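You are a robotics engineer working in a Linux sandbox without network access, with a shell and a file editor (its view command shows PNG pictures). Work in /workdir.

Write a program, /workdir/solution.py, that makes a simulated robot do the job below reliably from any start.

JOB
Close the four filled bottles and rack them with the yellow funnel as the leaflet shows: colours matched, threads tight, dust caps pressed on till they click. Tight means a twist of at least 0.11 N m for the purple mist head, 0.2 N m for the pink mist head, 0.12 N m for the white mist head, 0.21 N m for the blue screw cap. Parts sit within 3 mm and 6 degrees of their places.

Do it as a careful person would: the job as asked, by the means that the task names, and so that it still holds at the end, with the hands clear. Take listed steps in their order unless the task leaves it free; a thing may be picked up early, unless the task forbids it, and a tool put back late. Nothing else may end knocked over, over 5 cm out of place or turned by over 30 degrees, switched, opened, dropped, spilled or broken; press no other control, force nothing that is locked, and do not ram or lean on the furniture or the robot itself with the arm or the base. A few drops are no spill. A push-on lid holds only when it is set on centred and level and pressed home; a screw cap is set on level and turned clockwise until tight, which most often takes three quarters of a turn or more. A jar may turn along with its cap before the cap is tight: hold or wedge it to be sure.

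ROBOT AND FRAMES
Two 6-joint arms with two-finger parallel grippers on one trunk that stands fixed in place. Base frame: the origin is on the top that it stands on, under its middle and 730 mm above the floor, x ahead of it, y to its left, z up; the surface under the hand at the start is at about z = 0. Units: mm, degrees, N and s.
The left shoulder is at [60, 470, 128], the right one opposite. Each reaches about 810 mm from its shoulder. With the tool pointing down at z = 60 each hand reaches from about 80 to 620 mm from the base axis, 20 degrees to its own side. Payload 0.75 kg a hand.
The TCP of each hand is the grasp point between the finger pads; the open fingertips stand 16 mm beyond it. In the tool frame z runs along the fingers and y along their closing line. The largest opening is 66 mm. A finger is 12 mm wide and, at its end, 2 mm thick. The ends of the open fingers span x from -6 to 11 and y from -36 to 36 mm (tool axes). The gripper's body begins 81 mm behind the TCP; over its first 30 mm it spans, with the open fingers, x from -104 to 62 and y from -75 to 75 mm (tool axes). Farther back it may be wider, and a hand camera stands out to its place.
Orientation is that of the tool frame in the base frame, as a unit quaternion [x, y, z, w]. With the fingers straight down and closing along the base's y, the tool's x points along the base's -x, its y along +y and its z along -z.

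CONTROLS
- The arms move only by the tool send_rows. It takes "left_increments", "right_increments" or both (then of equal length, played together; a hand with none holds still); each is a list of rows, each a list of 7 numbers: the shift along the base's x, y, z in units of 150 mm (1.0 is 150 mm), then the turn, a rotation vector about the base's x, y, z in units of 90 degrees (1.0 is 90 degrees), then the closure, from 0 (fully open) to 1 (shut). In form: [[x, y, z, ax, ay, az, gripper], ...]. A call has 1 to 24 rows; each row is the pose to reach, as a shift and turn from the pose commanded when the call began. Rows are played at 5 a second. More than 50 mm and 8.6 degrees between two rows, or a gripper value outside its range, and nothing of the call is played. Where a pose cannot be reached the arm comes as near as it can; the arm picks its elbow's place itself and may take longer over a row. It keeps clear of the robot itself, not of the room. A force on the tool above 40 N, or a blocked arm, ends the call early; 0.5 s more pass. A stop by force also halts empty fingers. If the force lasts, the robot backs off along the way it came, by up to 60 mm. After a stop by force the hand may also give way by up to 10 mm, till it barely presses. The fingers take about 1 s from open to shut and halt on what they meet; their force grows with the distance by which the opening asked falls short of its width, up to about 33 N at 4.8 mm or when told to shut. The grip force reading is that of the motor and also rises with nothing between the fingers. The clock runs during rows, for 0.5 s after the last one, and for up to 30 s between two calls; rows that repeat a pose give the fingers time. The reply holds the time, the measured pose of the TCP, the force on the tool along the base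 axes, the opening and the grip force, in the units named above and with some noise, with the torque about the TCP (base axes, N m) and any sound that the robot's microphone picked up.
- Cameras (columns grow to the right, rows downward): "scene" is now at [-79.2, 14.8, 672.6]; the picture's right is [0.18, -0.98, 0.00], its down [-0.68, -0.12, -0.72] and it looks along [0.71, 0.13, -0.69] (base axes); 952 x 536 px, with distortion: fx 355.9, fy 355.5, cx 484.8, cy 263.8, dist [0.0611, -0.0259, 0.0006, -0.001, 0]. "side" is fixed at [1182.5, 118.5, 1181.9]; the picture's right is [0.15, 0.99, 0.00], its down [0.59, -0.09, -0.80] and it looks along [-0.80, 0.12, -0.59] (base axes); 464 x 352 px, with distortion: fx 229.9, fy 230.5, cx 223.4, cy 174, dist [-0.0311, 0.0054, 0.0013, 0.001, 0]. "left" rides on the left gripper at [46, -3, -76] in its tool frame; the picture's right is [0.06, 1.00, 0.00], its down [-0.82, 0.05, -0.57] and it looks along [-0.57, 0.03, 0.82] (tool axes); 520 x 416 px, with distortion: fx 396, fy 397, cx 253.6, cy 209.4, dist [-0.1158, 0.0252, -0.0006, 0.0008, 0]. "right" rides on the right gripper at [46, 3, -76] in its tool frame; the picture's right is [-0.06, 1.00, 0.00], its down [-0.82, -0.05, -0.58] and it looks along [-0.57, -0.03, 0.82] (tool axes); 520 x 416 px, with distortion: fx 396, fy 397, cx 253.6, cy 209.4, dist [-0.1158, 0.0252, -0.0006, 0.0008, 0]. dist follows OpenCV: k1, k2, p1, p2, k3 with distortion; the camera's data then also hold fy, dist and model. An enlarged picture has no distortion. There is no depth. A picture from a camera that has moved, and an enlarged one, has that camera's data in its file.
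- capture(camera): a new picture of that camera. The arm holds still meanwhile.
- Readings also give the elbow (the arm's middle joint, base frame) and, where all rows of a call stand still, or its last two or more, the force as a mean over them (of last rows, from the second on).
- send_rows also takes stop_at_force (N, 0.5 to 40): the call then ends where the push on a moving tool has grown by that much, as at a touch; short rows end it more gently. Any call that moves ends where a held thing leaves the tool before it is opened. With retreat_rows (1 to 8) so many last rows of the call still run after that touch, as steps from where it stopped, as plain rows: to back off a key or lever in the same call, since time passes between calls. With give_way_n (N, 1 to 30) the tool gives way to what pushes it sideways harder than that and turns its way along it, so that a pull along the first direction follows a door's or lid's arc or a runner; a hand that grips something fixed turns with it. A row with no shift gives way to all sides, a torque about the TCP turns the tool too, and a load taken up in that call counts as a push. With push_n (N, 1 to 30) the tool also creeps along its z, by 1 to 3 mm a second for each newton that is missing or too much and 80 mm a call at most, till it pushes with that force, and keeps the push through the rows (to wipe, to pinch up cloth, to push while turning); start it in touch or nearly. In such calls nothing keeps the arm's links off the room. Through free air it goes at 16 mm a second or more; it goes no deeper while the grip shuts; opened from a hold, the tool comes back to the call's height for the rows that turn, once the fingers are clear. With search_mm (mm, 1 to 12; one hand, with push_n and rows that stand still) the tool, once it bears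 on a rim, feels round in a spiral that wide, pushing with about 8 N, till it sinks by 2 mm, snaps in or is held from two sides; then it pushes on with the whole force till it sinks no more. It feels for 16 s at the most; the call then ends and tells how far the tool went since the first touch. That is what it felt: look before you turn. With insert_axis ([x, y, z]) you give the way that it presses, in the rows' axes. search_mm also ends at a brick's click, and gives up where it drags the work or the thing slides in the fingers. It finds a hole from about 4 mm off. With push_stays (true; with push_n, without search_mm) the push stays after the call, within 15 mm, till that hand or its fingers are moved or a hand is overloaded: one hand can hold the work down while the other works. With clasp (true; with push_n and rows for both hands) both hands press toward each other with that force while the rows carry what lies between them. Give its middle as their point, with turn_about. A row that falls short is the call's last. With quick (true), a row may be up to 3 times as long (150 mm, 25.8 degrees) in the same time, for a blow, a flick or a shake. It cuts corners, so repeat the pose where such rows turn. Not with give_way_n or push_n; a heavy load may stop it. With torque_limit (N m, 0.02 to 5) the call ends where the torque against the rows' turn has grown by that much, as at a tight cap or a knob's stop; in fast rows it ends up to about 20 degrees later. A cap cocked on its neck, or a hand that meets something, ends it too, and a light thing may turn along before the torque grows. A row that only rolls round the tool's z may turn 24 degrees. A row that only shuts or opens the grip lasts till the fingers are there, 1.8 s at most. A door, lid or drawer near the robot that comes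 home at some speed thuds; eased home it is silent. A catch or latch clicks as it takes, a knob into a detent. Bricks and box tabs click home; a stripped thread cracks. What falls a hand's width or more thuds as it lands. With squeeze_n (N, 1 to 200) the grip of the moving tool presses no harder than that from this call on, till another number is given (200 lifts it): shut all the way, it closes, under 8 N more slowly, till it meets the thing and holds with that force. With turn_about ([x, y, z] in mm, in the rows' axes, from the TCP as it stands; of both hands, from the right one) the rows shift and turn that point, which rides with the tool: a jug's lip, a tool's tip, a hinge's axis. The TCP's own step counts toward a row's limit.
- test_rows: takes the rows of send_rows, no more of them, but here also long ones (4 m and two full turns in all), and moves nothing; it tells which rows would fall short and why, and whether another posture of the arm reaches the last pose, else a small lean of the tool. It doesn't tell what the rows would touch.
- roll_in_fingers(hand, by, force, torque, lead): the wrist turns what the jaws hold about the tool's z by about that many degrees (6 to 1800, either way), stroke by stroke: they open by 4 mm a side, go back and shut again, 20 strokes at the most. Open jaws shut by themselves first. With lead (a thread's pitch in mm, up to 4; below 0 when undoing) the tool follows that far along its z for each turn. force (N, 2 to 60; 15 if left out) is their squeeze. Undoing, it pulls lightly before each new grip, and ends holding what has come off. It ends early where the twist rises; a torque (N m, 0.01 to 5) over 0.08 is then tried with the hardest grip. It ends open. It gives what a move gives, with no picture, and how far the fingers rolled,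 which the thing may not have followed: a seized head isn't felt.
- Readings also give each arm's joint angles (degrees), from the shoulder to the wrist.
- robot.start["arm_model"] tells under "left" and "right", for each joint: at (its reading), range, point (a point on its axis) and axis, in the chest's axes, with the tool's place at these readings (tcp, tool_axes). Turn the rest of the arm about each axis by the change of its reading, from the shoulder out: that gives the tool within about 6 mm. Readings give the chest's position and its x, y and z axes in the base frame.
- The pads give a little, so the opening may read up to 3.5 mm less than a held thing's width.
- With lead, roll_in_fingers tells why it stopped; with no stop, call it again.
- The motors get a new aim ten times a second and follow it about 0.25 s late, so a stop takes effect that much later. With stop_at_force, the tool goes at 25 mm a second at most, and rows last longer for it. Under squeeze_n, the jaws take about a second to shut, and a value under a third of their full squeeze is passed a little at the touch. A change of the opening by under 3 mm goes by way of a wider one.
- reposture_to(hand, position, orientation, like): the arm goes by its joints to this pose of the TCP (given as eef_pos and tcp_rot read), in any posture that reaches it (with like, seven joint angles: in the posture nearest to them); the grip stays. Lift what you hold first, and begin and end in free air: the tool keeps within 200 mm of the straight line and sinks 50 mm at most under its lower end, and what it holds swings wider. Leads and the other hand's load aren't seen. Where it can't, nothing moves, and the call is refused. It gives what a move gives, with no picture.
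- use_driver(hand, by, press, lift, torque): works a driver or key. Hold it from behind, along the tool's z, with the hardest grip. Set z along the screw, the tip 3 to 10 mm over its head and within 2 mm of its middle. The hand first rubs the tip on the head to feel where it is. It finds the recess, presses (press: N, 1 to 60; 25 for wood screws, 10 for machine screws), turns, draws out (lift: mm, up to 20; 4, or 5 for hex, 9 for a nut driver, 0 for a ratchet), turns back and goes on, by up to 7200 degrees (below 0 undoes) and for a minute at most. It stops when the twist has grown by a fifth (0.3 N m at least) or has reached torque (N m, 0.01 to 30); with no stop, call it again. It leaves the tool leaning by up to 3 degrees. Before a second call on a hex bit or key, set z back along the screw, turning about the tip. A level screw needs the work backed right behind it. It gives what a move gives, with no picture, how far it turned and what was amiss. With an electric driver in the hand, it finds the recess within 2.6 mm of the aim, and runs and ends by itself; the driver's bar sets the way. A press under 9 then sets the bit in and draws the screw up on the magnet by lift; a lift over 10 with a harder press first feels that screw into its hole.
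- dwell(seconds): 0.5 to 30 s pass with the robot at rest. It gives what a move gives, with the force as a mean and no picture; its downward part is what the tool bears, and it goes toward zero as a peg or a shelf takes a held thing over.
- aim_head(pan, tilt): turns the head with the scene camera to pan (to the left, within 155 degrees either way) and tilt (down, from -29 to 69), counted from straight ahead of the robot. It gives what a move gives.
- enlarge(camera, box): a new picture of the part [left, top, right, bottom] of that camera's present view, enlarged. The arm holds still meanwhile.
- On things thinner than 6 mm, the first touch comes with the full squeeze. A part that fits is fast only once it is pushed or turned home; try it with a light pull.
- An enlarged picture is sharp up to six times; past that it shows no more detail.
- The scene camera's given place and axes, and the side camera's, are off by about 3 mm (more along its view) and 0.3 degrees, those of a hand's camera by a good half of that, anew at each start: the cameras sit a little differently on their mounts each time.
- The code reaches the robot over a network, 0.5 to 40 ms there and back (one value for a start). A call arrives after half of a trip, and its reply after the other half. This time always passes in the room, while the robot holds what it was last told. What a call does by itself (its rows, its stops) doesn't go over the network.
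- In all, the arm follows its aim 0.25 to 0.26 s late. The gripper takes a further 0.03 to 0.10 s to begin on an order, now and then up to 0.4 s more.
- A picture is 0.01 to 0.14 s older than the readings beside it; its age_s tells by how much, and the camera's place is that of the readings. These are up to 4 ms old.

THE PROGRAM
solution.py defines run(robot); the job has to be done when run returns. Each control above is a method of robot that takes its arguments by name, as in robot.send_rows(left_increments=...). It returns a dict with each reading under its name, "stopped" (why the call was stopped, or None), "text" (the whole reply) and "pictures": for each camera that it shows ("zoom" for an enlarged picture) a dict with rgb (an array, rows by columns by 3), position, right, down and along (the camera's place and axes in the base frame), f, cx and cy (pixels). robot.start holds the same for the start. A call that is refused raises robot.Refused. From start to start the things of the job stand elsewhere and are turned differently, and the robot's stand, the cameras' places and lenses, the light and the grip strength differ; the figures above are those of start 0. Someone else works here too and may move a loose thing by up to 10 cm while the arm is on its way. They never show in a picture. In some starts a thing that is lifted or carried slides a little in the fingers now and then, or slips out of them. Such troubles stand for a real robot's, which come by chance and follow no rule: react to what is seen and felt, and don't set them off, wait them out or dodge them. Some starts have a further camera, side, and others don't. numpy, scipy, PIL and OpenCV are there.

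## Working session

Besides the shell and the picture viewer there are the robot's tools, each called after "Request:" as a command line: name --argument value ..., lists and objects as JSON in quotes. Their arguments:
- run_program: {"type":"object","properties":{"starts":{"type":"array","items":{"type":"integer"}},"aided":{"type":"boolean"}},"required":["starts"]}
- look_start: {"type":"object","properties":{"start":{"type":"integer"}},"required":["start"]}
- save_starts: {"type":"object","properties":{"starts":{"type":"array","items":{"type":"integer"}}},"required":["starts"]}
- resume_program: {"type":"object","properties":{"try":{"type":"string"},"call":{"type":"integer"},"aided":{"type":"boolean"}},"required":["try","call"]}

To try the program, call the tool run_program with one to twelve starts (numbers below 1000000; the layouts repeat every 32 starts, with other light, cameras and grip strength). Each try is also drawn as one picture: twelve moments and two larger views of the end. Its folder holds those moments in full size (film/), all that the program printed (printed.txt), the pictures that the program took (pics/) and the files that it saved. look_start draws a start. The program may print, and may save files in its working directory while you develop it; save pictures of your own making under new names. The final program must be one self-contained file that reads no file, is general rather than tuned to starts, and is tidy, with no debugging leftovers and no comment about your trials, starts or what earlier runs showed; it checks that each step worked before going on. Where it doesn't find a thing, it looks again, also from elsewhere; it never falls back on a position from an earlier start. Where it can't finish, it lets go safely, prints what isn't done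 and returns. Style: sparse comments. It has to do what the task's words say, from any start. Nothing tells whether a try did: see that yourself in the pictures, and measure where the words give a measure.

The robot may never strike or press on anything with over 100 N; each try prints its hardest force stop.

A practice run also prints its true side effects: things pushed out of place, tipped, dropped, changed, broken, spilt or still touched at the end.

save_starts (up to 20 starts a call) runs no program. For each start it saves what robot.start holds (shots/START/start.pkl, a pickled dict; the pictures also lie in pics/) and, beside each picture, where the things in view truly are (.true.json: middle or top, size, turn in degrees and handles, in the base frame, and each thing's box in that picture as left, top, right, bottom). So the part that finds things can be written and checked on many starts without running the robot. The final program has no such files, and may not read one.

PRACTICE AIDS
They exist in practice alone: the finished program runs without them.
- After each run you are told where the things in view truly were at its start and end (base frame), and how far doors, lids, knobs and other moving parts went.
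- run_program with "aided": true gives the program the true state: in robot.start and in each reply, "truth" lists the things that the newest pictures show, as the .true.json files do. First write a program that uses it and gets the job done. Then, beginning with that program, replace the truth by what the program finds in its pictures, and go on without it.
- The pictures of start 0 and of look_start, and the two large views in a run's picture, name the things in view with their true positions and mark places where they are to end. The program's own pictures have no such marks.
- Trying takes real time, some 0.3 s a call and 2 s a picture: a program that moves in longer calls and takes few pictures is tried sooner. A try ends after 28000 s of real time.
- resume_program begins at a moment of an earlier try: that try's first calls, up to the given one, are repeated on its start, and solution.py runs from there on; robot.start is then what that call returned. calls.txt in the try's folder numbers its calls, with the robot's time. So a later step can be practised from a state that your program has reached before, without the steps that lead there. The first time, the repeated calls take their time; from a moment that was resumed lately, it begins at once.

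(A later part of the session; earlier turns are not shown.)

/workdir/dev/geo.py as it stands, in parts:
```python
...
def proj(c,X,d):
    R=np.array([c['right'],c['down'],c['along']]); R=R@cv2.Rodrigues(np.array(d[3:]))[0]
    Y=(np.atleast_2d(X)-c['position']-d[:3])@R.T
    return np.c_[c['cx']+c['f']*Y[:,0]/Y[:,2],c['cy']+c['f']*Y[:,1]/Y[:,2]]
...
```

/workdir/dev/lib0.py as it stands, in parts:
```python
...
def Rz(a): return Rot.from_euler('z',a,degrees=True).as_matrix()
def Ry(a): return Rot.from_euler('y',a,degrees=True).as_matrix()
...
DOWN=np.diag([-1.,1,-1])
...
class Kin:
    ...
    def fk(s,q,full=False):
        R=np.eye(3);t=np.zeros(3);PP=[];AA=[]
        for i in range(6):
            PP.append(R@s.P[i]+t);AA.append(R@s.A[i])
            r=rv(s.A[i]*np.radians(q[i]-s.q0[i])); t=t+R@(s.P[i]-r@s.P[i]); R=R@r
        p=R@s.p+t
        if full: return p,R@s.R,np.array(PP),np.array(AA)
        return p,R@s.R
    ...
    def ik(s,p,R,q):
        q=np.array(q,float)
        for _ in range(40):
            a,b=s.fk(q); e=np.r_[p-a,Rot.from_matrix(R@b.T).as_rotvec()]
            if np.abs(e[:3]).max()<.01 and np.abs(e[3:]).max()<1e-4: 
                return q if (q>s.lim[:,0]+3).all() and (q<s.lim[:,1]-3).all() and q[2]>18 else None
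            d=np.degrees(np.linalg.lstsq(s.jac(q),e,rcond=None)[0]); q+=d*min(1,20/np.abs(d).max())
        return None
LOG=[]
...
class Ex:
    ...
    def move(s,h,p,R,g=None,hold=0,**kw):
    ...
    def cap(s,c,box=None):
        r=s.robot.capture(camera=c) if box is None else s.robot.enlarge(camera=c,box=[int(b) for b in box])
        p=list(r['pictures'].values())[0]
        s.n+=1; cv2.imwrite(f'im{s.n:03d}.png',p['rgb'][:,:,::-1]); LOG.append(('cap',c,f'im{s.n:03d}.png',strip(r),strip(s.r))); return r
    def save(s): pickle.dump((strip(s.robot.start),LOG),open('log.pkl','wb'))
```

View /workdir/dev/a.jpg

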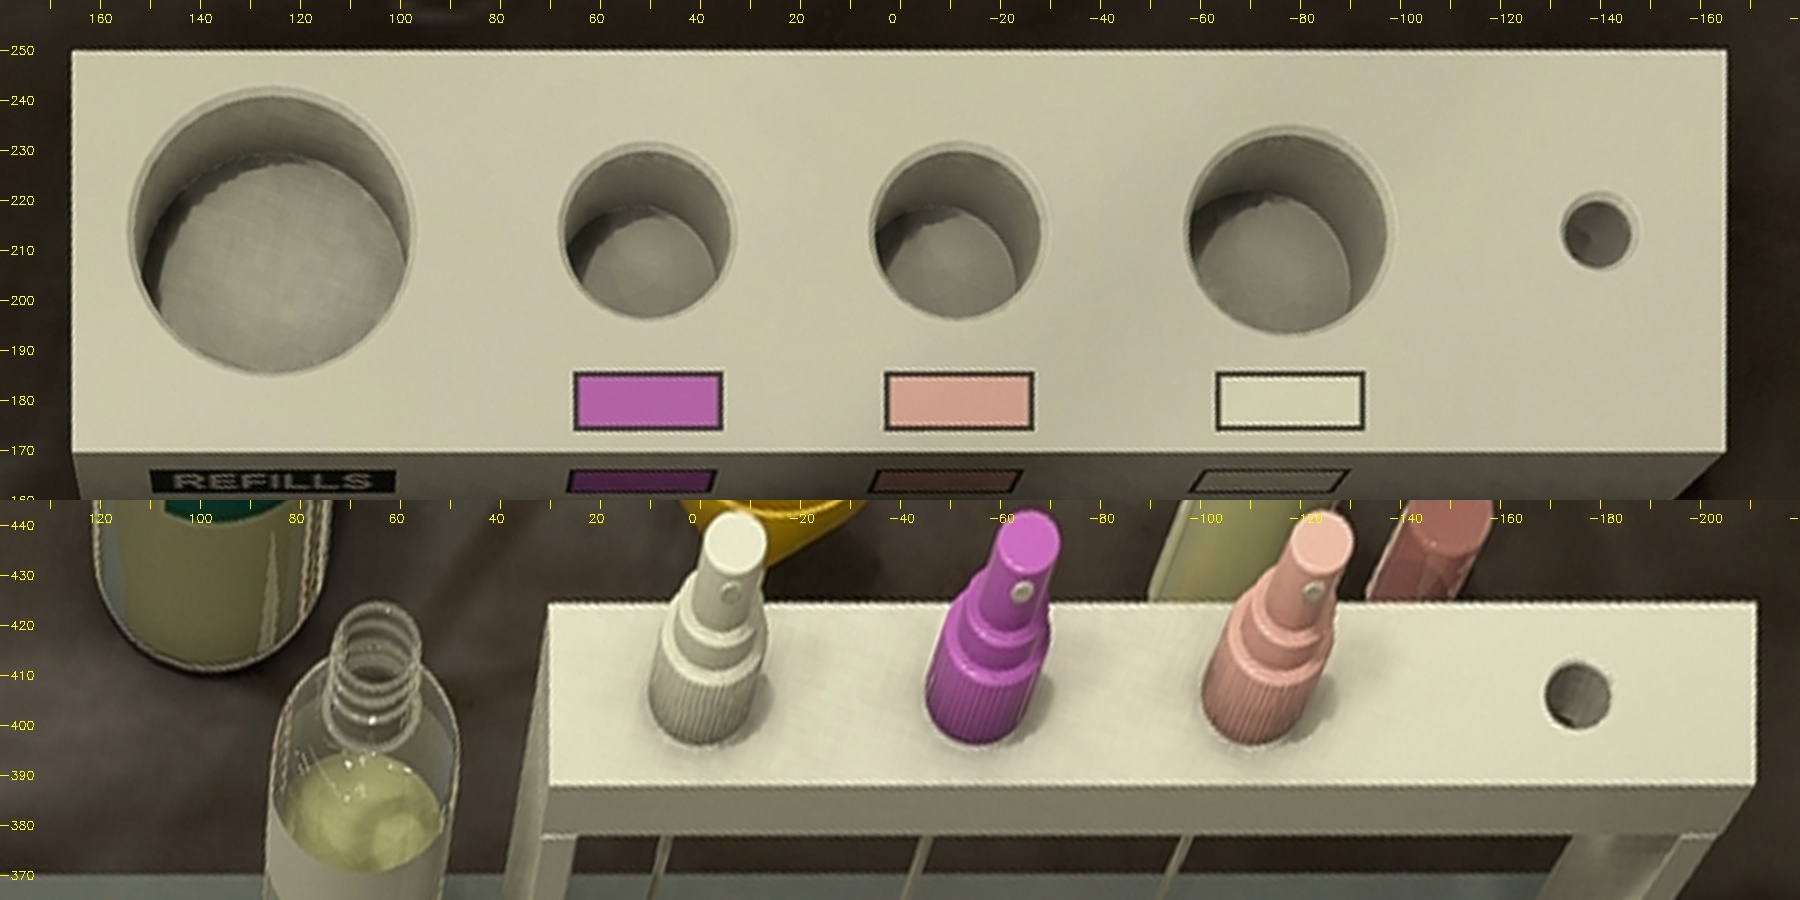

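```bash
cd /workdir
cat > dev/vis0.py <<'E'
import numpy as np, cv2
def rv(w): return cv2.Rodrigues(np.asarray(w,float))[0]
class View:
    def __init__(s,p,rgb):
        s.R=np.array([p['right'],p['down'],p['along']],float).T; u,_,v=np.linalg.svd(s.R); s.R=u@v
        s.t=np.array(p['position'],float); s.f=np.array([p['f'],p.get('fy',p['f'])]); s.c=np.array([p['cx'],p['cy']])
        s.d=np.array(p.get('dist',np.zeros(5))); s.rgb=rgb
        s.g=cv2.GaussianBlur(np.log(rgb.astype('f4').mean(2)+25),(0,0),.8)
        s.mask=None
    def proj(s,X,R=None,t=None):
        Y=(X-(s.t if t is None else t))@(s.R if R is None else R); z=np.maximum(Y[...,2],1)
        x=np.clip(Y[...,0]/z,-1.6,1.6);y=np.clip(Y[...,1]/z,-1.6,1.6);r=x*x+y*y;k=1+s.d[0]*r+s.d[1]*r*r
        return np.stack([x*k+2*s.d[2]*x*y+s.d[3]*(r+2*x*x),y*k+s.d[2]*(r+2*y*y)+2*s.d[3]*x*y],-1)*s.f+s.c
def samp(im,u):
    sh=u.shape[:-1]; u=u.reshape(-1,sh[-1],2).astype('f4')
    return cv2.remap(im,u[...,0],u[...,1],cv2.INTER_LINEAR,borderMode=cv2.BORDER_CONSTANT,borderValue=np.nan).reshape(sh+im.shape[2:])
def rectedges(x0,x1,y0,y1,z,step=5,sg=1):
    P=[];N=[]
    for x in np.arange(x0+step/2,x1,step): P+=[(x,y0,z),(x,y1,z)];N+=[(0,sg,0),(0,-sg,0)]
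    for y in np.arange(y0+step/2,y1,step): P+=[(x0,y,z),(x1,y,z)];N+=[(sg,0,0),(-sg,0,0)]
    return np.array(P,float),np.array(N,float)
def circ(x,y,z,r,n):
    a=np.arange(n)*2*np.pi/n; N=np.c_[np.cos(a),np.sin(a),0*a]; return N*r+(x,y,z),N
def cat(L): return np.vstack([a for a,b in L]),np.vstack([b for a,b in L])
RACK=cat([rectedges(-40,40,-165,165,32)]+[rectedges(-36,-24,y-15,y+15,32,4,-1) for y in(50,-12,-78)])
BOARD=cat([rectedges(-75,75,-220,220,8,6),rectedges(22,58,-210,30,94),circ(40,-175,94,6.5,10)])
def edge_search(v,P,N,rng,R=None,t=None):
    T=np.cross(N,[0,0,1.]); u=v.proj(P,R,t); tt=v.proj(P+T,R,t)-u; n=np.c_[-tt[:,1],tt[:,0]]; n/=np.linalg.norm(n,axis=1)[:,None]+1e-9
    n*=np.sign(((v.proj(P+N,R,t)-u)*n).sum(1))[:,None]
    k=np.arange(-rng-1,rng+1.01,.5); pr=samp(v.g,u[:,None]+n[:,None]*k[:,None]); g=np.nan_to_num(pr[:,2:]-pr[:,:-2],nan=-1)
    return u,n,g,k[1:-1]
def peaks(g,k,sig):
    w=np.minimum(g,.25)*np.exp(-.5*(k/sig)**2); ok=(g[:,1:-1]>=g[:,2:])&(g[:,1:-1]>g[:,:-2]); i=np.argmax(np.where(ok,w[:,1:-1],-1),1)+1; r=np.arange(len(g))
    a,b,c=g[r,i-1],g[r,i],g[r,i+1]; d=k[i]+.5*np.clip(.5*(a-c)/np.minimum(a-2*b+c,-1e-6),-1,1)
    return d,np.where(ok[r,i-1]&(a>-1)&(c>-1),b,0)
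def coarse(v,P,N,span=56):
    gx=cv2.Sobel(cv2.GaussianBlur(v.g,(0,0),2),cv2.CV_32F,1,0)/8;gy=cv2.Sobel(cv2.GaussianBlur(v.g,(0,0),2),cv2.CV_32F,0,1)/8
    G=np.dstack([gx,gy]); best=(-1,)
    a=np.radians(np.arange(-8,8.1,.6))
    u0,n0,_,_=edge_search(v,P,N,1); h,w=v.g.shape; m=(u0>-span).all(1)&(u0<(w+span,h+span)).all(1); P=P[m][::2];n0=n0[m][::2]
    for roll in np.radians(np.arange(-6,6.1,1.5)):
        Rs=np.array([v.R@rv([x,y,roll]) for x in a for y in a])
        u=v.proj(P,Rs,None); s=np.clip((np.nan_to_num(samp(G,u))*n0).sum(2),-.02,.04).sum(1); i=s.argmax()
        if s[i]>best[0]: best=(s[i],Rs[i])
    return best[1]
def refine(v,P,N,R,t,sp=6,sr=.05,ranges=(10,6,4,3,2,2)):
    R0,t0=R.copy(),t.copy(); x=np.zeros(6); W=np.diag([1/sp**2]*3+[1/sr**2]*3)
    for rng in ranges:
        u,n,g,k=edge_search(v,P,N,rng,R,t); d,st=peaks(g,k,rng)
        ok=st>.025
        if v.mask is not None: ok&=np.nan_to_num(samp(v.mask,(u+n*d[:,None])[None])[0],nan=1)<.01
        J=np.array([((v.proj(P,rv(e[3:]*1e-3)@R,t+e[:3]*.1)-u)*n).sum(1) for e in np.eye(6)]).T*[10,10,10,1e3,1e3,1e3]
        J,dd=J[ok],d[ok]; dx=np.zeros(6)
        for it in range(6):
            r=dd-J@dx; w=1/(1+(r/(rng/5))**2)**2
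            H=J.T@(J*w[:,None])/.7**2; dx=np.linalg.solve(H+W,J.T@(w*dd)/.7**2-W@x)
        x+=dx; R=rv(dx[3:])@R; t=t+dx[:3]
    return R,t,H,(np.abs(r)<.6).sum(),ok.sum(),np.median(np.abs(r))
def fingermask(gap):
    m=np.zeros((416,520),'f4')
    return m
E
cat > dev/cal1.py <<'E'
import sys; sys.path.insert(0,'dev')
from vis0 import *
import pickle
np.set_printoptions(suppress=True,linewidth=200,precision=2)
from scipy.spatial.transform import Rotation as Rot
P,N=cat([(RACK[0]+(210,-140,0),RACK[1]),(BOARD[0]+(365,-140,0),BOARD[1])])
for s in (5,20,24,30):
    st,L=pickle.load(open(f'runs/005_start{s}/log.pkl','rb')); out=[]; ims=[]
    C=[e for e in L if e[0]=='cap']
    for h in('right','left'):
        mx=np.max([cv2.imread(f'runs/005_start{s}/'+e[2]).max(2) for e in C if e[1]==h],0)
        mask=cv2.dilate(cv2.morphologyEx((mx<75).astype('u1'),cv2.MORPH_OPEN,np.ones((5,5))),np.ones((11,11))).astype('f4')
        for e in C:
            if e[1]!=h: continue
            p=e[3]['pictures'][h]; im=cv2.imread(f'runs/005_start{s}/'+e[2]); v=View(p,im[:,:,::-1]); v.mask=mask
            R=coarse(v,P,N); R,t,H,n,m,med=refine(v,P,N,R,v.t,sp=15)
            sd=np.sqrt(np.diag(np.linalg.inv(H+1e-6*np.eye(6))))
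            if s==5: print(s,h,e[2],n,m,'%.2f'%med,'dt',t-v.t,'dw',Rot.from_matrix(R@v.R.T).as_rotvec(degrees=True),'sd',sd[:3].max().round(1),np.degrees(sd[3:]).max().round(2))
            out.append(dict(h=h,q=np.array(e[4][h+'_joint angles'])[[0,1,3,4,5,6]],R0=v.R,t0=v.t,R=R,t=t,H=H,n=n,m=m,r=e[4]))
            for u in v.proj(P,R,t): cv2.circle(im,(int(u[0]*8),int(u[1]*8)),6,(0,0,255),-1,cv2.LINE_AA,3)
            ims.append(im)
    pickle.dump((st,out),open(f'dev/cal{s}.pkl','wb'))
    if s==5: cv2.imwrite('dev/a.jpg',np.vstack([np.hstack(ims[i:i+3]) for i in (0,3)]))
E
time python3 dev/cal1.py
```

```text
5 right im007.png 188 223 0.13 dt [ 2.45 -6.49  2.81] dw [-1.95 -0.99  4.29] sd 0.6 0.08
5 right im008.png 218 293 0.26 dt [ 5.11 -0.35  2.13] dw [-0.35  0.66  4.56] sd 0.8 0.13
5 right im009.png 295 379 0.24 dt [1.8  1.62 5.82] dw [-1.91  0.17  4.24] sd 0.5 0.09
5 right im010.png 252 296 0.18 dt [0.62 0.88 3.8 ] dw [-0.27 -0.56  4.68] sd 1.1 0.2
5 right im011.png 180 210 0.16 dt [4.73 1.15 0.08] dw [0.63 0.02 5.68] sd 1.3 0.3
5 right im012.png 277 307 0.20 dt [ 2.67 -4.17  0.98] dw [-0.97  0.58  3.93] sd 0.5 0.09
5 right im013.png 260 300 0.18 dt [1.33 0.51 1.87] dw [-3.17 -1.66  5.72] sd 0.4 0.07
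5 right im014.png 196 227 0.19 dt [ 1.29 -8.22  0.23] dw [-2.21 -0.94  5.79] sd 1.0 0.12
5 right im015.png 209 255 0.19 dt [-0.84  1.09 -0.43] dw [-2.05 -1.78  4.87] sd 0.6 0.1
5 right im016.png 168 186 0.15 dt [ 1.1  -4.18  1.86] dw [-1.48 -1.42  4.57] sd 0.5 0.09
5 right im017.png 226 249 0.22 dt [ 3.33 -2.26 -2.35] dw [-1.73 -1.5   5.24] sd 0.6 0.11
5 right im018.png 156 163 0.14 dt [ 0.45 -2.7   1.35] dw [-1.09 -2.16  4.66] sd 0.8 0.15
5 right im019.png 271 348 0.24 dt [0.22 3.93 1.56] dw [-0.34  0.4   4.69] sd 0.4 0.07
5 right im020.png 295 329 0.20 dt [10.31 -0.79  2.35] dw [-2.24 -1.11  4.46] sd 0.6 0.08
5 right im021.png 220 302 0.23 dt [-2.34  0.91  4.08] dw [-1.01  0.43  4.8 ] sd 0.7 0.12
5 right im022.png 284 353 0.16 dt [0.72 5.23 2.59] dw [-0.67  0.56  4.81] sd 0.6 0.11
5 right im023.png 290 337 0.26 dt [ 6.95 -2.7   3.95] dw [-2.55 -0.47  5.24] sd 0.4 0.08
5 right im024.png 178 217 0.18 dt [ 0.3  -7.06  0.64] dw [-0.38 -0.62  5.25] sd 0.6 0.1
5 right im025.png 145 170 0.12 dt [ 0.25 -1.79  1.28] dw [-0.94 -1.61  4.72] sd 0.8 0.15
5 right im026.png 158 188 0.10 dt [-1.45 -2.81 -0.03] dw [ 0.57 -1.07  5.33] sd 0.4 0.08
5 right im027.png 205 298 0.34 dt [ 1.49 -5.27 -0.72] dw [ 0.31 -1.06  4.72] sd 0.5 0.09
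5 right im028.png 190 256 0.22 dt [-0.59  0.64 -3.12] dw [-0.74 -2.31  4.71] sd 0.6 0.09
5 right im029.png 219 248 0.22 dt [ 1.47 -2.29  2.25] dw [-1.98 -0.3   4.78] sd 1.0 0.12
5 right im030.png 155 165 0.12 dt [-3.89 -4.03 -2.01] dw [-1.22 -1.75  4.63] sd 0.8 0.11
5 right im031.png 200 219 0.15 dt [ 1.65 -3.51  1.54] dw [-0.97 -1.84  5.72] sd 0.4 0.07
5 right im032.png 205 246 0.20 dt [ 1.96 -2.66 -1.42] dw [-2.37 -1.83  4.9 ] sd 0.9 0.11
5 left im033.png 124 161 0.19 dt [-0.2   4.95  0.44] dw [-0.19  0.57  0.92] sd 0.7 0.13
5 left im034.png 222 331 0.26 dt [-1.3 -4.   0.2] dw [0.27 0.6  1.33] sd 0.4 0.08
5 left im035.png 158 232 0.26 dt [-0.74 -2.98  0.18] dw [-0.13  0.64  0.27] sd 1.1 0.19
5 left im036.png 204 298 0.21 dt [-0.51 -0.48  3.84] dw [0.13 1.33 1.28] sd 0.6 0.1
5 left im037.png 177 236 0.24 dt [-4.51 -2.65  0.91] dw [-0.18  0.85  1.6 ] sd 0.7 0.1
5 left im038.png 327 456 0.24 dt [-1.99 -1.16 -0.51] dw [-0.44  1.34  1.64] sd 0.4 0.07
5 left im039.png 187 257 0.17 dt [-1.13  1.1   0.43] dw [-0.26  0.44  0.36] sd 0.5 0.1
5 left im040.png 292 389 0.31 dt [-4.05 -3.99 -1.24] dw [-0.37  1.31  1.86] sd 0.6 0.07
5 left im041.png 249 370 0.30 dt [-0.95  3.87  0.86] dw [0.19 0.42 0.37] sd 0.6 0.09
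5 left im042.png 258 375 0.23 dt [-2.18  0.61 -0.97] dw [-0.46  0.82  1.06] sd 0.4 0.07
5 left im043.png 232 342 0.22 dt [-2.41 -2.69  1.1 ] dw [-0.03  0.52  0.58] sd 0.5 0.09
5 left im044.png 145 217 0.22 dt [-0.92  5.61  0.72] dw [-1.17  1.16  0.69] sd 0.5 0.09
real	1m13.153s
user	1m14.097s
sys	0m2.807s
```

```bash
cd /workdir; cat > dev/cal2.py <<'E'
import sys; sys.path.insert(0,'dev')
from lib0 import *
from scipy.optimize import least_squares
np.set_printoptions(suppress=True,linewidth=220,precision=2)
def grav(K,q):
    p,R,P,A=K.fk(q,True)
    ms=[(.8,(P[1]+P[2])/2*1.0,2),(.45,(P[2]+P[3])/2,3),(.4,(P[3]+P[4])/2,4),(.15,(P[4]+P[5])/2,5),(.7,p+R@[8,0,-90],6)]
    tau=np.zeros(6)
    for m,c,n in ms:
        tau[:n]+=(np.cross(c-P[:n],[0,0,-9.81*m])*A[:n]).sum(1)/1000
    return tau
if __name__=='__main__':
  for s in (5,20):
    st,O=pickle.load(open(f'dev/cal{s}.pkl','rb'))
    for h in ('right',):
        K=Kin(st['arm_model'][h]); D=[o for o in O if o['h']==h]
        M=[]
        for o in D:
            Rt=Rot.from_quat(o['r'][h+'_tcp_rot']).as_matrix(); M.append((Rt.T@(o['t0']-o['r'][h+'_eef_pos']),Rt.T@o['R0']))
        tc=np.mean([m[0] for m in M],0); Rc=Rot.from_matrix([m[1] for m in M]).mean().as_matrix(); print(tc,np.round(Rc.T,4).tolist())
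        qp=None
        for o in D:
            f=lambda R,t:K.ik(t-R@Rc.T@tc,R@Rc.T,o['q'])
            a,b=f(o['R'],o['t']),f(o['R0'],o['t0'])
            print(o['q'].round(0),'dq',a-b,'tau',grav(K,o['q'])[1:],'mv',np.sign(o['q']-qp).astype(int) if qp is not None else ''); qp=o['q']
E
python3 dev/cal2.py
```

```text
[ 46.41   2.74 -76.15] [[-0.0607, 0.9982, 0.0016], [-0.8162, -0.0487, -0.5757], [-0.5745, -0.0362, 0.8177]]
[ 68.  -3.  90. -12.  92.  27.] dq [ 0.29 -0.42  0.15 -1.56  0.76 -4.37] tau [ 4.78  3.89  0.15 -0.02  0.01] mv 
[ 36.  -6.  86.   0. 117. -14.] dq [ 0.5   0.87 -1.17 -1.23  1.01 -4.49] tau [ 4.09  3.57  0.01 -0.29 -0.  ] mv [-1 -1 -1  1  1 -1]
[ 32. -12.  97.  -1.  99. -46.] dq [ 1.29  0.47 -1.22 -1.78  1.83 -3.19] tau [ 3.74  3.81  0.05 -0.1  -0.  ] mv [-1 -1  1 -1 -1 -1]
[ 40.  -5.  94.  -3. 112. -40.] dq [ 1.32 -0.42 -0.26 -1.89  0.21 -3.66] tau [ 4.29  3.58  0.07 -0.34 -0.01] mv [ 1  1 -1 -1  1  1]
[ 30. -15. 109.   5. 103. -23.] dq [ 1.05  0.6  -0.67 -0.82  0.13 -4.78] tau [ 3.25  3.63 -0.05 -0.29 -0.01] mv [-1 -1  1  1 -1  1]
[ 73.  19.  62. -11. 121.  -7.] dq [ 0.26 -0.72  1.22 -1.38 -0.17 -4.24] tau [ 6.71  3.51  0.14 -0.36  0.01] mv [ 1  1 -1 -1  1  1]
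[ 27. -34. 125.  12.  74. -23.] dq [ 2.85  0.47 -0.74 -2.88  0.83 -2.79] tau [ 1.65  4.09 -0.15  0.16 -0.01] mv [-1 -1  1  1 -1 -1]
[ 73. -10. 107. -18.  84.  73.] dq [ 0.3  -0.59  0.65 -1.6  -0.04 -5.59] tau [ 3.97  3.87  0.21 -0.04  0.01] mv [ 1  1 -1 -1  1  1]
[ 42. -23. 115.   4.  86.  22.] dq [ 2.49  0.48 -0.52 -2.6   0.25 -2.31] tau [ 2.62  3.91 -0.08 -0.01 -0.  ] mv [-1 -1  1  1  1 -1]
[58.  1. 93. -0. 83. -6.] dq [ 0.7  -0.46  0.3  -1.79  0.6  -3.78] tau [ 5.2   3.91  0.01 -0.01  0.  ] mv [ 1  1 -1 -1 -1 -1]
[70. -9. 95. -5. 90. 32.] dq [ 0.65  0.45  0.03 -1.77  0.13 -4.75] tau [ 4.18  3.91  0.05 -0.    0.  ] mv [ 1 -1  1 -1  1  1]
[65.  1. 92.  5. 84. -4.] dq [ 1.11 -0.31  0.08 -2.27  0.54 -3.39] tau [ 5.25  3.9  -0.07 -0.01 -0.  ] mv [-1  1 -1  1 -1 -1]
[ 25.  16.  66.   0. 112. -55.] dq [ 1.08 -0.01 -0.18 -1.01  0.68 -3.86] tau [ 6.5   3.66  0.04 -0.21 -0.01] mv [-1  1 -1 -1  1 -1]
[ 60. -29. 115.  -3.  86. -14.] dq [-0.67  1.17 -1.01 -1.37  0.84 -5.35] tau [2.07 3.98 0.06 0.07 0.01] mv [ 1 -1  1 -1 -1  1]
[ 48.  -6.  91. -16. 105. -32.] dq [ 1.44 -0.61  0.17 -1.07  0.46 -3.8 ] tau [ 4.34  3.71  0.24 -0.19  0.01] mv [-1  1 -1 -1  1 -1]
[ 24.  15.  64.  -6. 121. -53.] dq [ 1.47  0.14 -0.46 -1.86  0.73 -4.05] tau [ 6.36  3.53  0.11 -0.32 -0.01] mv [-1  1 -1  1  1 -1]
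[ 38. -31. 122.   0.  78. -24.] dq [ 0.2   0.94 -1.14 -1.43  1.37 -5.1 ] tau [1.88 4.02 0.02 0.1  0.  ] mv [ 1 -1  1  1 -1  1]
[ 55.   9.  75.   1. 108.  30.] dq [ 0.46 -0.7   0.76 -1.86 -0.08 -5.11] tau [ 5.88  3.68 -0.04 -0.23  0.01] mv [ 1  1 -1  1  1  1]
[52. 10. 82. 11. 93. -1.] dq [ 1.02 -0.01 -0.41 -2.2   0.82 -3.56] tau [ 6.04  3.79 -0.16 -0.13 -0.01] mv [-1  1  1  1 -1 -1]
[ 41.  20.  67.  17. 110.  21.] dq [ 0.81 -0.14 -0.12 -1.68  0.39 -4.89] tau [ 6.89  3.63 -0.24 -0.27 -0.01] mv [-1  1 -1  1  1  1]
[ 71.  38.  33.  14. 117.  85.] dq [ 0.06  0.11 -0.34 -1.69  0.64 -5.25] tau [ 8.33  3.57 -0.22 -0.1   0.01] mv [ 1  1 -1 -1  1  1]
[65.  8. 74. 16. 92. 64.] dq [ 0.89  1.23 -1.67 -2.08  1.24 -3.92] tau [ 6.06  3.94 -0.28  0.05 -0.01] mv [-1 -1  1  1 -1 -1]
[ 81.  -2. 101. -20.  85.  80.] dq [ 0.15  0.39 -0.78 -0.84  0.6  -5.03] tau [ 4.8   3.83  0.23 -0.06  0.01] mv [ 1 -1  1 -1 -1  1]
[ 60.  10.  70.   0. 102.  38.] dq [ 1.31 -0.63  1.08 -2.25 -0.29 -3.73] tau [ 6.02  3.79 -0.04 -0.06  0.  ] mv [-1  1 -1  1  1 -1]
[60.  5. 90. 10. 85. 47.] dq [ 0.65  0.49 -1.31 -2.21  1.48 -4.69] tau [ 5.65  3.85 -0.18 -0.06 -0.01] mv [-1 -1  1  1 -1  1]
[ 77. -19. 116. -13.  68.  79.] dq [ 0.22  0.68 -0.57 -1.1   0.7  -4.98] tau [ 3.21  4.09  0.12  0.19 -0.01] mv [ 1 -1  1 -1 -1  1]
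[ 46.55   2.84 -76.14] [[-0.0605, 0.9982, 0.0004], [-0.8166, -0.0493, -0.5751], [-0.574, -0.0351, 0.8181]]
[ 68.  -3.  89. -12.  92.  27.] dq [ 1.98  0.46 -0.3  -5.51  0.5  -2.93] tau [ 4.81  3.89  0.15 -0.02  0.01] mv 
[ 37.  -6.  86.   0. 117. -14.] dq [ 2.18  1.16 -1.25 -5.35  1.19 -2.61] tau [ 4.12  3.57  0.01 -0.29 -0.  ] mv [-1 -1 -1  1  1 -1]
[ 32. -12.  97.  -1.  99. -47.] dq [ 2.7   0.73 -1.02 -6.04  1.19 -2.21] tau [ 3.78  3.81  0.06 -0.1  -0.  ] mv [-1 -1  1 -1 -1 -1]
[ 40.  -4.  93.  -3. 113. -40.] dq [ 3.32 -0.11 -0.28 -6.08  0.6  -1.48] tau [ 4.34  3.58  0.07 -0.35 -0.01] mv [ 1  1 -1 -1  1  1]
[ 30. -15. 108.   5. 103. -23.] dq [ 2.75  0.86 -0.67 -4.81  0.09 -2.41] tau [ 3.25  3.63 -0.05 -0.29 -0.01] mv [-1 -1  1  1 -1  1]
[ 73.  20.  62. -11. 121.  -8.] dq [ 2.09  0.7  -0.5  -5.7   0.57 -2.61] tau [ 6.75  3.51  0.14 -0.36  0.01] mv [ 1  1 -1 -1  1  1]
[ 27. -34. 125.  12.  74. -23.] dq [ 3.83  0.54 -0.37 -6.64  0.27 -1.35] tau [ 1.69  4.09 -0.15  0.16 -0.01] mv [-1 -1  1  1 -1 -1]
[ 73. -10. 107. -18.  84.  72.] dq [ 2.15  0.94 -0.61 -5.53  0.45 -2.71] tau [ 4.01  3.87  0.21 -0.03  0.01] mv [ 1  1 -1 -1  1  1]
[ 41. -23. 114.   4.  86.  22.] dq [ 3.04  0.45 -0.26 -5.92  0.3  -2.03] tau [ 2.67  3.91 -0.08 -0.01 -0.  ] mv [-1 -1  1  1  1 -1]
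[58.  0. 93.  0. 83. -6.] dq [ 2.25  0.63 -0.53 -5.9   0.69 -2.61] tau [ 5.19  3.91  0.01 -0.01  0.  ] mv [ 1  1 -1 -1 -1 -1]
[70. -8. 95. -6. 91. 32.] dq [ 2.1   0.74 -0.45 -5.56  0.43 -2.87] tau [ 4.21  3.91  0.05 -0.01  0.  ] mv [ 1 -1  1 -1  1  1]
[64.  1. 92.  5. 84. -5.] dq [ 2.17  0.62 -0.35 -5.85  0.37 -2.67] tau [ 5.27  3.9  -0.07 -0.01 -0.  ] mv [-1  1 -1  1 -1 -1]
[ 25.  16.  65.   0. 112. -55.] dq [ 2.17  0.88 -1.09 -5.59  1.11 -2.74] tau [ 6.51  3.66  0.04 -0.21 -0.01] mv [-1  1 -1 -1  1 -1]
[ 60. -28. 115.  -3.  85. -14.] dq [ 2.31  0.88 -0.44 -5.82  0.46 -2.54] tau [2.11 3.99 0.06 0.07 0.  ] mv [ 1 -1  1 -1 -1  1]
[ 48.  -5.  91. -16. 105. -31.] dq [ 1.42  0.87 -0.98 -5.03  0.77 -3.55] tau [ 4.37  3.71  0.24 -0.19  0.01] mv [-1  1 -1 -1  1 -1]
[ 25.  16.  64.  -5. 121. -53.] dq [ 2.16  1.4  -1.55 -5.68  1.47 -2.92] tau [ 6.42  3.54  0.11 -0.32 -0.01] mv [-1  1 -1  1  1 -1]
[ 38. -30. 122.   0.  78. -25.] dq [ 2.75  0.65 -0.45 -6.09  0.54 -2.19] tau [1.94 4.02 0.02 0.1  0.  ] mv [ 1 -1  1  1 -1  1]
[ 55.   9.  75.   1. 108.  30.] dq [ 2.17  0.53 -0.58 -5.55  0.67 -2.78] tau [ 5.86  3.68 -0.04 -0.23  0.01] mv [ 1  1 -1  1  1  1]
[51. 10. 82. 11. 93. -1.] dq [ 2.53  0.63 -0.69 -6.    0.66 -2.37] tau [ 6.02  3.79 -0.16 -0.13 -0.01] mv [-1  1  1  1 -1 -1]
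[ 41.  20.  67.  17. 110.  21.] dq [ 1.03  3.23 -5.03 -4.27  4.07 -3.05] tau [ 6.9   3.63 -0.24 -0.28 -0.01] mv [-1  1 -1  1  1  1]
[ 70.  37.  34.  14. 116.  85.] dq [ 2.14  1.28 -1.81 -5.5   0.87 -2.65] tau [ 8.32  3.59 -0.22 -0.1   0.01] mv [ 1  1 -1 -1  1  1]
[65.  8. 75. 16. 92. 64.] dq [ 2.41  0.67 -0.44 -5.81  0.05 -2.59] tau [ 6.06  3.94 -0.28  0.06 -0.01] mv [-1 -1  1  1 -1 -1]
[ 81.  -2. 101. -20.  84.  80.] dq [ 1.98  0.92 -0.63 -5.44  0.35 -2.84] tau [ 4.81  3.83  0.23 -0.06  0.01] mv [ 1 -1  1 -1 -1  1]
[ 60.  10.  69.   0. 103.  37.] dq [ 2.16  0.54 -0.53 -5.53  0.61 -2.78] tau [ 6.05  3.78 -0.04 -0.07  0.  ] mv [-1  1 -1  1  1 -1]
[60.  6. 90. 10. 86. 47.] dq [ 2.34  0.86 -0.95 -5.83  0.65 -2.63] tau [ 5.68  3.85 -0.18 -0.06 -0.01] mv [ 0 -1  1  1 -1  1]
[ 76. -19. 116. -13.  68.  78.] dq [ 2.18  0.78 -0.27 -5.6   0.07 -2.68] tau [ 3.22  4.09  0.12  0.19 -0.01] mv [ 1 -1  1 -1 -1  1]
```

```bash
cd /workdir; cat > dev/cal3.py <<'E'
import sys; sys.path.insert(0,'dev')
from lib0 import *
from cal2 import grav
from scipy.optimize import least_squares
np.set_printoptions(suppress=True,linewidth=220,precision=2)
def fkx(K,q,dl):
    p,R,P,A=K.fk(q,True)
    n=lambda v:v/np.linalg.norm(v)
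    return p+dl[0]*n(P[2]-P[1])+dl[1]*n(P[4]-P[2])+dl[2]*R[:,2],R
for s in (5,20,24,30):
    st,O=pickle.load(open(f'dev/cal{s}.pkl','rb'))
    h='right'
    K=Kin(st['arm_model'][h]); D=[o for o in O if o['h']==h]
    M=[]
    for o in D:
        Rt=Rot.from_quat(o['r'][h+'_tcp_rot']).as_matrix(); M.append((Rt.T@(o['t0']-o['r'][h+'_eef_pos']),Rt.T@o['R0']))
    tc=np.mean([m[0] for m in M],0); Rc=Rot.from_matrix([m[1] for m in M]).mean().as_matrix()
    for o in D: o['qq']=K.ik(o['t0']-o['R0']@Rc.T@tc,o['R0']@Rc.T,o['q']); o['tau']=grav(K,o['q'])
    for a,b in zip(D,D[1:]):
        pa,Ra=K.fk(a['qq']);pb,Rb=K.fk(b['qq']); w=Rot.from_matrix(Rb@Ra.T).as_rotvec()
        b['path']=[K.ik(pa+(pb-pa)*k,rv(w*k)@Ra,a['qq']) for k in np.linspace(0,1,11)]
    z=np.zeros(6)
    for b in D[1:]:
        for u,v in zip(b['path'],b['path'][1:]): z=np.clip(z+(v-u)/.8,-1,1)
        b['s']=z.copy()
    D=[o for o in D[1:] if o['n']>.6*o['m']]
    names=dict(off=6,back=6,sag=6,mt=3,mr=3,base=3,dl=3,gain=6,btilt=2,bsign=6)
    sig=dict(off=4,back=1,sag=np.array([1e-3,.2,.3,1,1,1e-3]),mt=2,mr=.2,base=2,dl=2,gain=.02,btilt=.5,bsign=.5)
    for use in (['off','mt','mr'],['off','mt','mr','back'],['off','mt','mr','back','sag'],['off','mt','mr','back','sag','bsign'],['off','mt','mr','back','sag','gain'],['off','mt','mr','back','sag','base','dl','btilt']):
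        def un(x):
            d={k:np.zeros(n) for k,n in names.items()}; i=0
            for k in use: d[k]=x[i:i+names[k]]*sig[k]; i+=names[k]
            return d
        def err(x):
            d=un(x); E=[]
            for o in D:
                p,R=fkx(K,o['qq']+d['off']-d['back']*o['s']+d['sag']*o['tau']+d['gain']*(o['qq']-[50,0,90,0,90,0])+d['bsign']*np.tanh(o['tau']/.05),d['dl'])
                B=rv(np.radians(np.r_[d['btilt'],0])); p=B@(p-K.P[0])+K.P[0]+d['base']; R=B@R
                t=p+R@(tc+d['mt']); Rr=R@rv(np.radians(d['mr']))@Rc
                E.append(np.r_[o['t']-t,Rot.from_matrix(o['R']@Rr.T).as_rotvec()])
            return np.array(E)
        Ls=[np.linalg.cholesky(np.linalg.inv(4*np.linalg.inv(o['H'])+np.diag([.3**2]*3+[.001**2]*3))).T for o in D]
        f=lambda x:np.r_[np.concatenate([L@e for L,e in zip(Ls,err(x))]),x]
        r=least_squares(f,np.zeros(sum(names[k] for k in use)),loss='soft_l1'); E=err(r.x)
        Et=E[:,:3]+np.cross(E[:,3:],[o['R0'][:,2]*250 for o in D])
        print(s,use[3:],'cost %.0f'%r.cost,'rms',np.sqrt((E[:,:3]**2).mean(0)),np.degrees(np.sqrt((E[:,3:]**2).mean(0))),'far',np.sqrt((Et**2).mean(0)))
        if len(use)>4: print('     ',{k:v.round(2).tolist() for k,v in un(r.x).items() if k in use and (k!='mr') and (len(use)==5 or k in use[5:])})
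E
time python3 dev/cal3.py
```

```text
5 [] cost 343 rms [2.66 3.   1.55] [0.44 0.47 0.44] far [2.15 2.74 1.47]
5 ['back'] cost 269 rms [2.03 2.15 1.6 ] [0.4  0.42 0.35] far [1.93 2.26 1.37]
5 ['back', 'sag'] cost 250 rms [2.02 2.06 1.61] [0.33 0.42 0.36] far [1.86 2.19 1.29]
      {'off': [0.52, -0.06, -0.57, -1.6, 0.75, -4.57], 'back': [0.3, 0.23, 0.15, 0.12, 0.03, 0.35], 'sag': [0.0, 0.04, 0.08, 1.61, 1.05, -0.0], 'mt': [-0.8, 1.07, -0.34]}
5 ['back', 'sag', 'bsign'] cost 246 rms [2.02 2.   1.61] [0.34 0.41 0.35] far [1.88 2.21 1.27]
      {'bsign': [-0.0, -0.0, -0.01, 0.1, -0.03, -0.51]}
5 ['back', 'sag', 'gain'] cost 203 rms [2.01 2.06 1.46] [0.33 0.38 0.31] far [1.54 1.93 1.11]
      {'gain': [-0.02, 0.0, -0.02, -0.01, -0.0, -0.01]}
5 ['back', 'sag', 'base', 'dl', 'btilt'] cost 203 rms [1.97 1.83 1.42] [0.34 0.4  0.35] far [1.54 1.67 1.  ]
      {'base': [6.77, 5.16, 0.98], 'dl': [-4.56, -6.3, -2.09], 'btilt': [-0.34, -0.28]}
20 [] cost 145 rms [2.61 1.48 1.58] [0.24 0.54 0.1 ] far [0.82 1.82 1.23]
20 ['back'] cost 135 rms [2.74 1.49 1.44] [0.24 0.54 0.09] far [0.84 1.8  1.09]
20 ['back', 'sag'] cost 122 rms [2.78 1.39 1.36] [0.23 0.55 0.09] far [0.88 1.74 0.94]
      {'off': [2.02, 1.0, -2.51, -5.63, 0.51, -2.91], 'back': [0.07, -0.0, 0.01, -0.01, -0.03, 0.05], 'sag': [-0.0, -0.04, 0.47, 0.42, -0.52, -0.0], 'mt': [0.54, 0.78, -0.44]}
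20 ['back', 'sag', 'bsign'] cost 121 rms [2.79 1.38 1.36] [0.23 0.55 0.09] far [0.9  1.75 0.94]
      {'bsign': [-0.0, 0.01, -0.03, 0.03, -0.03, -0.15]}
20 ['back', 'sag', 'gain'] cost 110 rms [2.89 1.25 1.31] [0.24 0.55 0.1 ] far [0.8  1.66 0.9 ]
      {'gain': [-0.01, 0.01, -0.0, -0.01, 0.0, -0.0]}
20 ['back', 'sag', 'base', 'dl', 'btilt'] cost 84 rms [2.95 0.95 1.24] [0.24 0.56 0.08] far [0.72 1.41 0.86]
      {'base': [1.66, 4.3, -1.12], 'dl': [-0.45, -0.5, -0.3], 'btilt': [-0.47, -0.2]}
24 [] cost 90 rms [1.77 1.36 1.38] [0.16 0.31 0.08] far [0.83 0.84 1.3 ]
24 ['back'] cost 73 rms [1.71 1.37 1.3 ] [0.2  0.32 0.08] far [0.59 0.78 1.15]
24 ['back', 'sag'] cost 58 rms [1.69 1.47 0.91] [0.23 0.31 0.08] far [0.56 0.75 0.73]
      {'off': [-0.64, -0.87, 2.17, 2.83, -0.71, 2.01], 'back': [0.01, 0.04, 0.04, 0.06, -0.01, 0.03], 'sag': [0.0, 0.07, -0.46, 0.38, 0.78, 0.0], 'mt': [1.2, -0.22, 0.46]}
24 ['back', 'sag', 'bsign'] cost 57 rms [1.68 1.48 0.9 ] [0.23 0.3  0.07] far [0.57 0.74 0.74]
      {'bsign': [-0.0, -0.01, 0.03, -0.01, -0.03, 0.27]}
24 ['back', 'sag', 'gain'] cost 56 rms [1.69 1.43 0.9 ] [0.23 0.31 0.09] far [0.52 0.69 0.71]
      {'gain': [0.0, 0.01, -0.0, -0.01, -0.01, 0.0]}
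24 ['back', 'sag', 'base', 'dl', 'btilt'] cost 28 rms [1.41 0.69 0.71] [0.11 0.27 0.06] far [0.43 0.39 0.51]
      {'base': [-2.48, -1.63, -0.88], 'dl': [-0.72, -1.0, -0.34], 'btilt': [-0.04, -0.39]}
30 [] cost 360 rms [ 2.76  4.99 10.11] [0.18 1.25 0.09] far [1.92 4.91 6.18]
30 ['back'] cost 339 rms [ 2.64  4.72 10.35] [0.26 1.26 0.1 ] far [1.87 4.81 6.3 ]
30 ['back', 'sag'] cost 306 rms [ 2.58  4.89 10.41] [0.32 1.25 0.11] far [1.85 4.94 6.27]
      {'off': [-0.72, 1.49, -4.9, -1.21, 2.92, -5.48], 'back': [0.07, 0.08, 0.11, -0.04, 0.11, 0.02], 'sag': [0.0, -0.11, 1.15, -0.06, -1.55, -0.0], 'mt': [-3.83, -3.99, -0.85]}
30 ['back', 'sag', 'bsign'] cost 305 rms [ 2.58  4.86 10.41] [0.33 1.24 0.11] far [1.85 4.91 6.28]
      {'bsign': [-0.0, 0.02, -0.05, 0.12, -0.04, -0.07]}
30 ['back', 'sag', 'gain'] cost 290 rms [ 2.62  4.66 10.58] [0.31 1.26 0.12] far [1.85 4.64 6.4 ]
      {'gain': [-0.01, 0.03, -0.01, 0.0, 0.01, -0.0]}
30 ['back', 'sag', 'base', 'dl', 'btilt'] cost 189 rms [ 1.68  4.54 10.83] [0.09 1.22 0.09] far [2.55 4.42 6.75]
      {'base': [14.91, 0.7, -0.08], 'dl': [-0.76, -0.77, -0.12], 'btilt': [0.06, -0.3]}
real	2m9.239s
user	2m8.911s
sys	0m0.120s
```

```bash
cd /workdir; cat > dev/cal4.py <<'E'
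import sys; sys.path.insert(0,'dev')
from vis0 import *
import pickle
np.set_printoptions(suppress=True,linewidth=200,precision=2)
from scipy.spatial.transform import Rotation as Rot
from scipy.optimize import least_squares
groups=[]
def add(name,PN,off):
    P,N=PN; P=P+off
    for n in np.unique(N.round(3),axis=0):
        m=(np.abs(N-n)<1e-3).all(1); groups.append((name+str(n[:2].astype(int).tolist()),P[m],N[m]))
add('rack',rectedges(-40,40,-165,165,32),(210,-140,0))
add('lab',cat([rectedges(-36,-24,y-15,y+15,32,4,-1) for y in(50,-12,-78)]),(210,-140,0))
add('mat',rectedges(-75,75,-220,220,8,6),(365,-140,0))
add('bar',rectedges(22,58,-210,30,94),(365,-140,0))
P=np.vstack([g[1] for g in groups]);N=np.vstack([g[2] for g in groups]);G=np.concatenate([[i]*len(g[1]) for i,g in enumerate(groups)])
for s in (24,20):
  for mode in ('lin','gam'):
    st,L=pickle.load(open(f'runs/005_start{s}/log.pkl','rb')); _,O=pickle.load(open(f'dev/cal{s}.pkl','rb'))
    C=[e for e in L if e[0]=='cap' and e[1]=='right']; A=[];B=[]
    for e,o in zip(C,O):
        if o['n']<.7*o['m']: continue
        im=cv2.imread(f'runs/005_start{s}/'+e[2]); v=View(e[3]['pictures']['right'],im[:,:,::-1])
        g=im.astype('f4').mean(2)/200
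        v.g=cv2.GaussianBlur(g if mode=='lin' else g**2.2,(0,0),.7)
        R,t=o['R'],o['t']; u,n,gr,k=edge_search(v,P,N,2,R,t); 
        i=np.argmax(gr[:,1:-1],1)+1; r=np.arange(len(gr)); a,b,c=gr[r,i-1],gr[r,i],gr[r,i+1]; d=k[i]+.25*(a-c)/np.minimum(a-2*b+c,-1e-6)
        dark=np.nan_to_num(samp(cv2.erode(im.max(2),np.ones((7,7))).astype('f4'),u[None])[0])
        ok=(b>.015)&(b>=a)&(b>=c)&(a>-1)&(c>-1)&(np.abs(d)<1.6)&~((u[:,1]>100)&((u[:,0]<150)|(u[:,0]>350)))
        J=np.array([((v.proj(P,rv(x[3:]*1e-3)@R,t+x[:3]*.1)-u)*n).sum(1) for x in np.eye(6)]).T
        dn=((v.proj(P+N,R,t)-u)*n).sum(1); dz=((v.proj(P+[0,0,1],R,t)-u)*n).sum(1)
        Gm=np.eye(len(groups))[G]*dn[:,None]*np.array([not g[0].startswith('rack') for g in groups])
        isb=np.array([g[0].startswith('bar') for g in groups])[G]; ism=np.array([g[0].startswith('mat') for g in groups])[G]
        xn=(u-v.c); rr=((xn/v.f)**2).sum(1)
        X=np.c_[Gm,dz*isb,dz*ism,np.ones(len(u)),n,(xn*n).sum(1)/100,(xn*n).sum(1)*rr/100]
        A.append((J[ok],X[ok],d[ok]))
    w=[np.ones(len(a[2])) for a in A]
    for it in range(8):
        XX=[];dd=[]
        for (J,X,d),ww in zip(A,w):
            Q=np.linalg.qr(J*ww[:,None])[0]; f=lambda M:M-Q@(Q.T@M); XX.append(f(X*ww[:,None]));dd.append(f(d*ww))
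        XX=np.vstack(XX);dd=np.concatenate(dd); H=XX.T@XX+.01*np.eye(XX.shape[1]); x=np.linalg.solve(H,XX.T@dd); res=[]
        for j,(J,X,d) in enumerate(A):
            r=d-X@x; r=r-J@np.linalg.lstsq(J*w[j][:,None],r*w[j],rcond=None)[0]; w[j]=1/(1+(r/.3)**2); res.append(r)
    print(s,mode,'med',np.median(np.abs(np.concatenate(res))).round(3),{k:round(v,2) for k,v in zip([g[0] for g in groups]+['barz','matz','bias','cx','cy','f%','k%'],x.tolist()) if abs(v)>1e-6})
E
time python3 dev/cal4.py
```

```text
24 lin med 0.098 {'lab[-1, 0]': 0.07, 'lab[0, -1]': 0.15, 'lab[0, 1]': 0.18, 'lab[1, 0]': 0.18, 'mat[-1, 0]': 0.75, 'mat[0, -1]': 0.18, 'mat[0, 1]': 0.46, 'mat[1, 0]': 0.25, 'bar[-1, 0]': -0.01, 'bar[0, -1]': -0.11, 'bar[0, 1]': -0.05, 'bar[1, 0]': -0.15, 'barz': -0.34, 'matz': -0.78, 'bias': -0.04, 'cx': -0.42, 'cy': -0.98, 'f%': 0.1, 'k%': 0.04}
24 gam med 0.1 {'lab[-1, 0]': 0.02, 'lab[0, -1]': 0.07, 'lab[0, 1]': 0.03, 'lab[1, 0]': 0.06, 'mat[-1, 0]': 0.62, 'mat[0, -1]': 0.17, 'mat[0, 1]': 0.59, 'mat[1, 0]': 0.35, 'bar[-1, 0]': -0.14, 'bar[0, -1]': -0.23, 'bar[0, 1]': -0.22, 'bar[1, 0]': -0.18, 'barz': -0.38, 'matz': -0.72, 'bias': 0.19, 'cx': -0.81, 'cy': -1.55, 'f%': 0.19, 'k%': 0.06}
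20 lin med 0.099 {'lab[-1, 0]': 0.18, 'lab[0, -1]': 0.21, 'lab[0, 1]': 0.21, 'lab[1, 0]': 0.15, 'mat[-1, 0]': 0.43, 'mat[0, -1]': 0.15, 'mat[0, 1]': 0.32, 'mat[1, 0]': 0.49, 'bar[-1, 0]': -0.22, 'bar[0, -1]': 0.02, 'bar[0, 1]': -0.15, 'bar[1, 0]': 0.13, 'barz': -0.3, 'matz': -0.91, 'bias': -0.13, 'cx': 0.1, 'cy': -0.56, 'f%': 0.05, 'k%': -0.02}
20 gam med 0.097 {'lab[-1, 0]': 0.07, 'lab[0, -1]': 0.04, 'lab[0, 1]': 0.11, 'lab[1, 0]': 0.03, 'mat[-1, 0]': 0.4, 'mat[0, -1]': 0.2, 'mat[0, 1]': 0.56, 'mat[1, 0]': 0.54, 'bar[-1, 0]': -0.28, 'bar[0, -1]': -0.11, 'bar[0, 1]': -0.22, 'bar[1, 0]': 0.03, 'barz': -0.25, 'matz': -0.68, 'bias': 0.13, 'cx': -0.32, 'cy': -0.65, 'f%': 0.12, 'k%': -0.05}
real	0m6.301s
user	0m6.144s
sys	0m0.209s
```

```bash
cd /workdir; cat dev/lib0.py > solution.py; cat >> solution.py <<'E'
def run(robot):
    X=Ex(robot); h='right'; K=X.K[h]
    X.move('left',(330,330,300),DOWN)
    X.move(h,(230,-190,280),Rz(20)@Ry(12)@DOWN,hold=2)
    q0=K.ik(*X.cmd[h],X.q(h))
    for j in range(6):
        for d in (2,4,3.3,2.6,1.9,1.2,.5,-.2,-.9,-1.6,-3,-2.3,-1.6,-.9,-.2,.5,1.2,2,0):
            q=q0.copy(); q[j]+=d
            X.move(h,*K.fk(q),hold=1); LOG.append(('j',j,d,q)); X.cap(h)
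    X.save()
E
```

```text
(no output)
```

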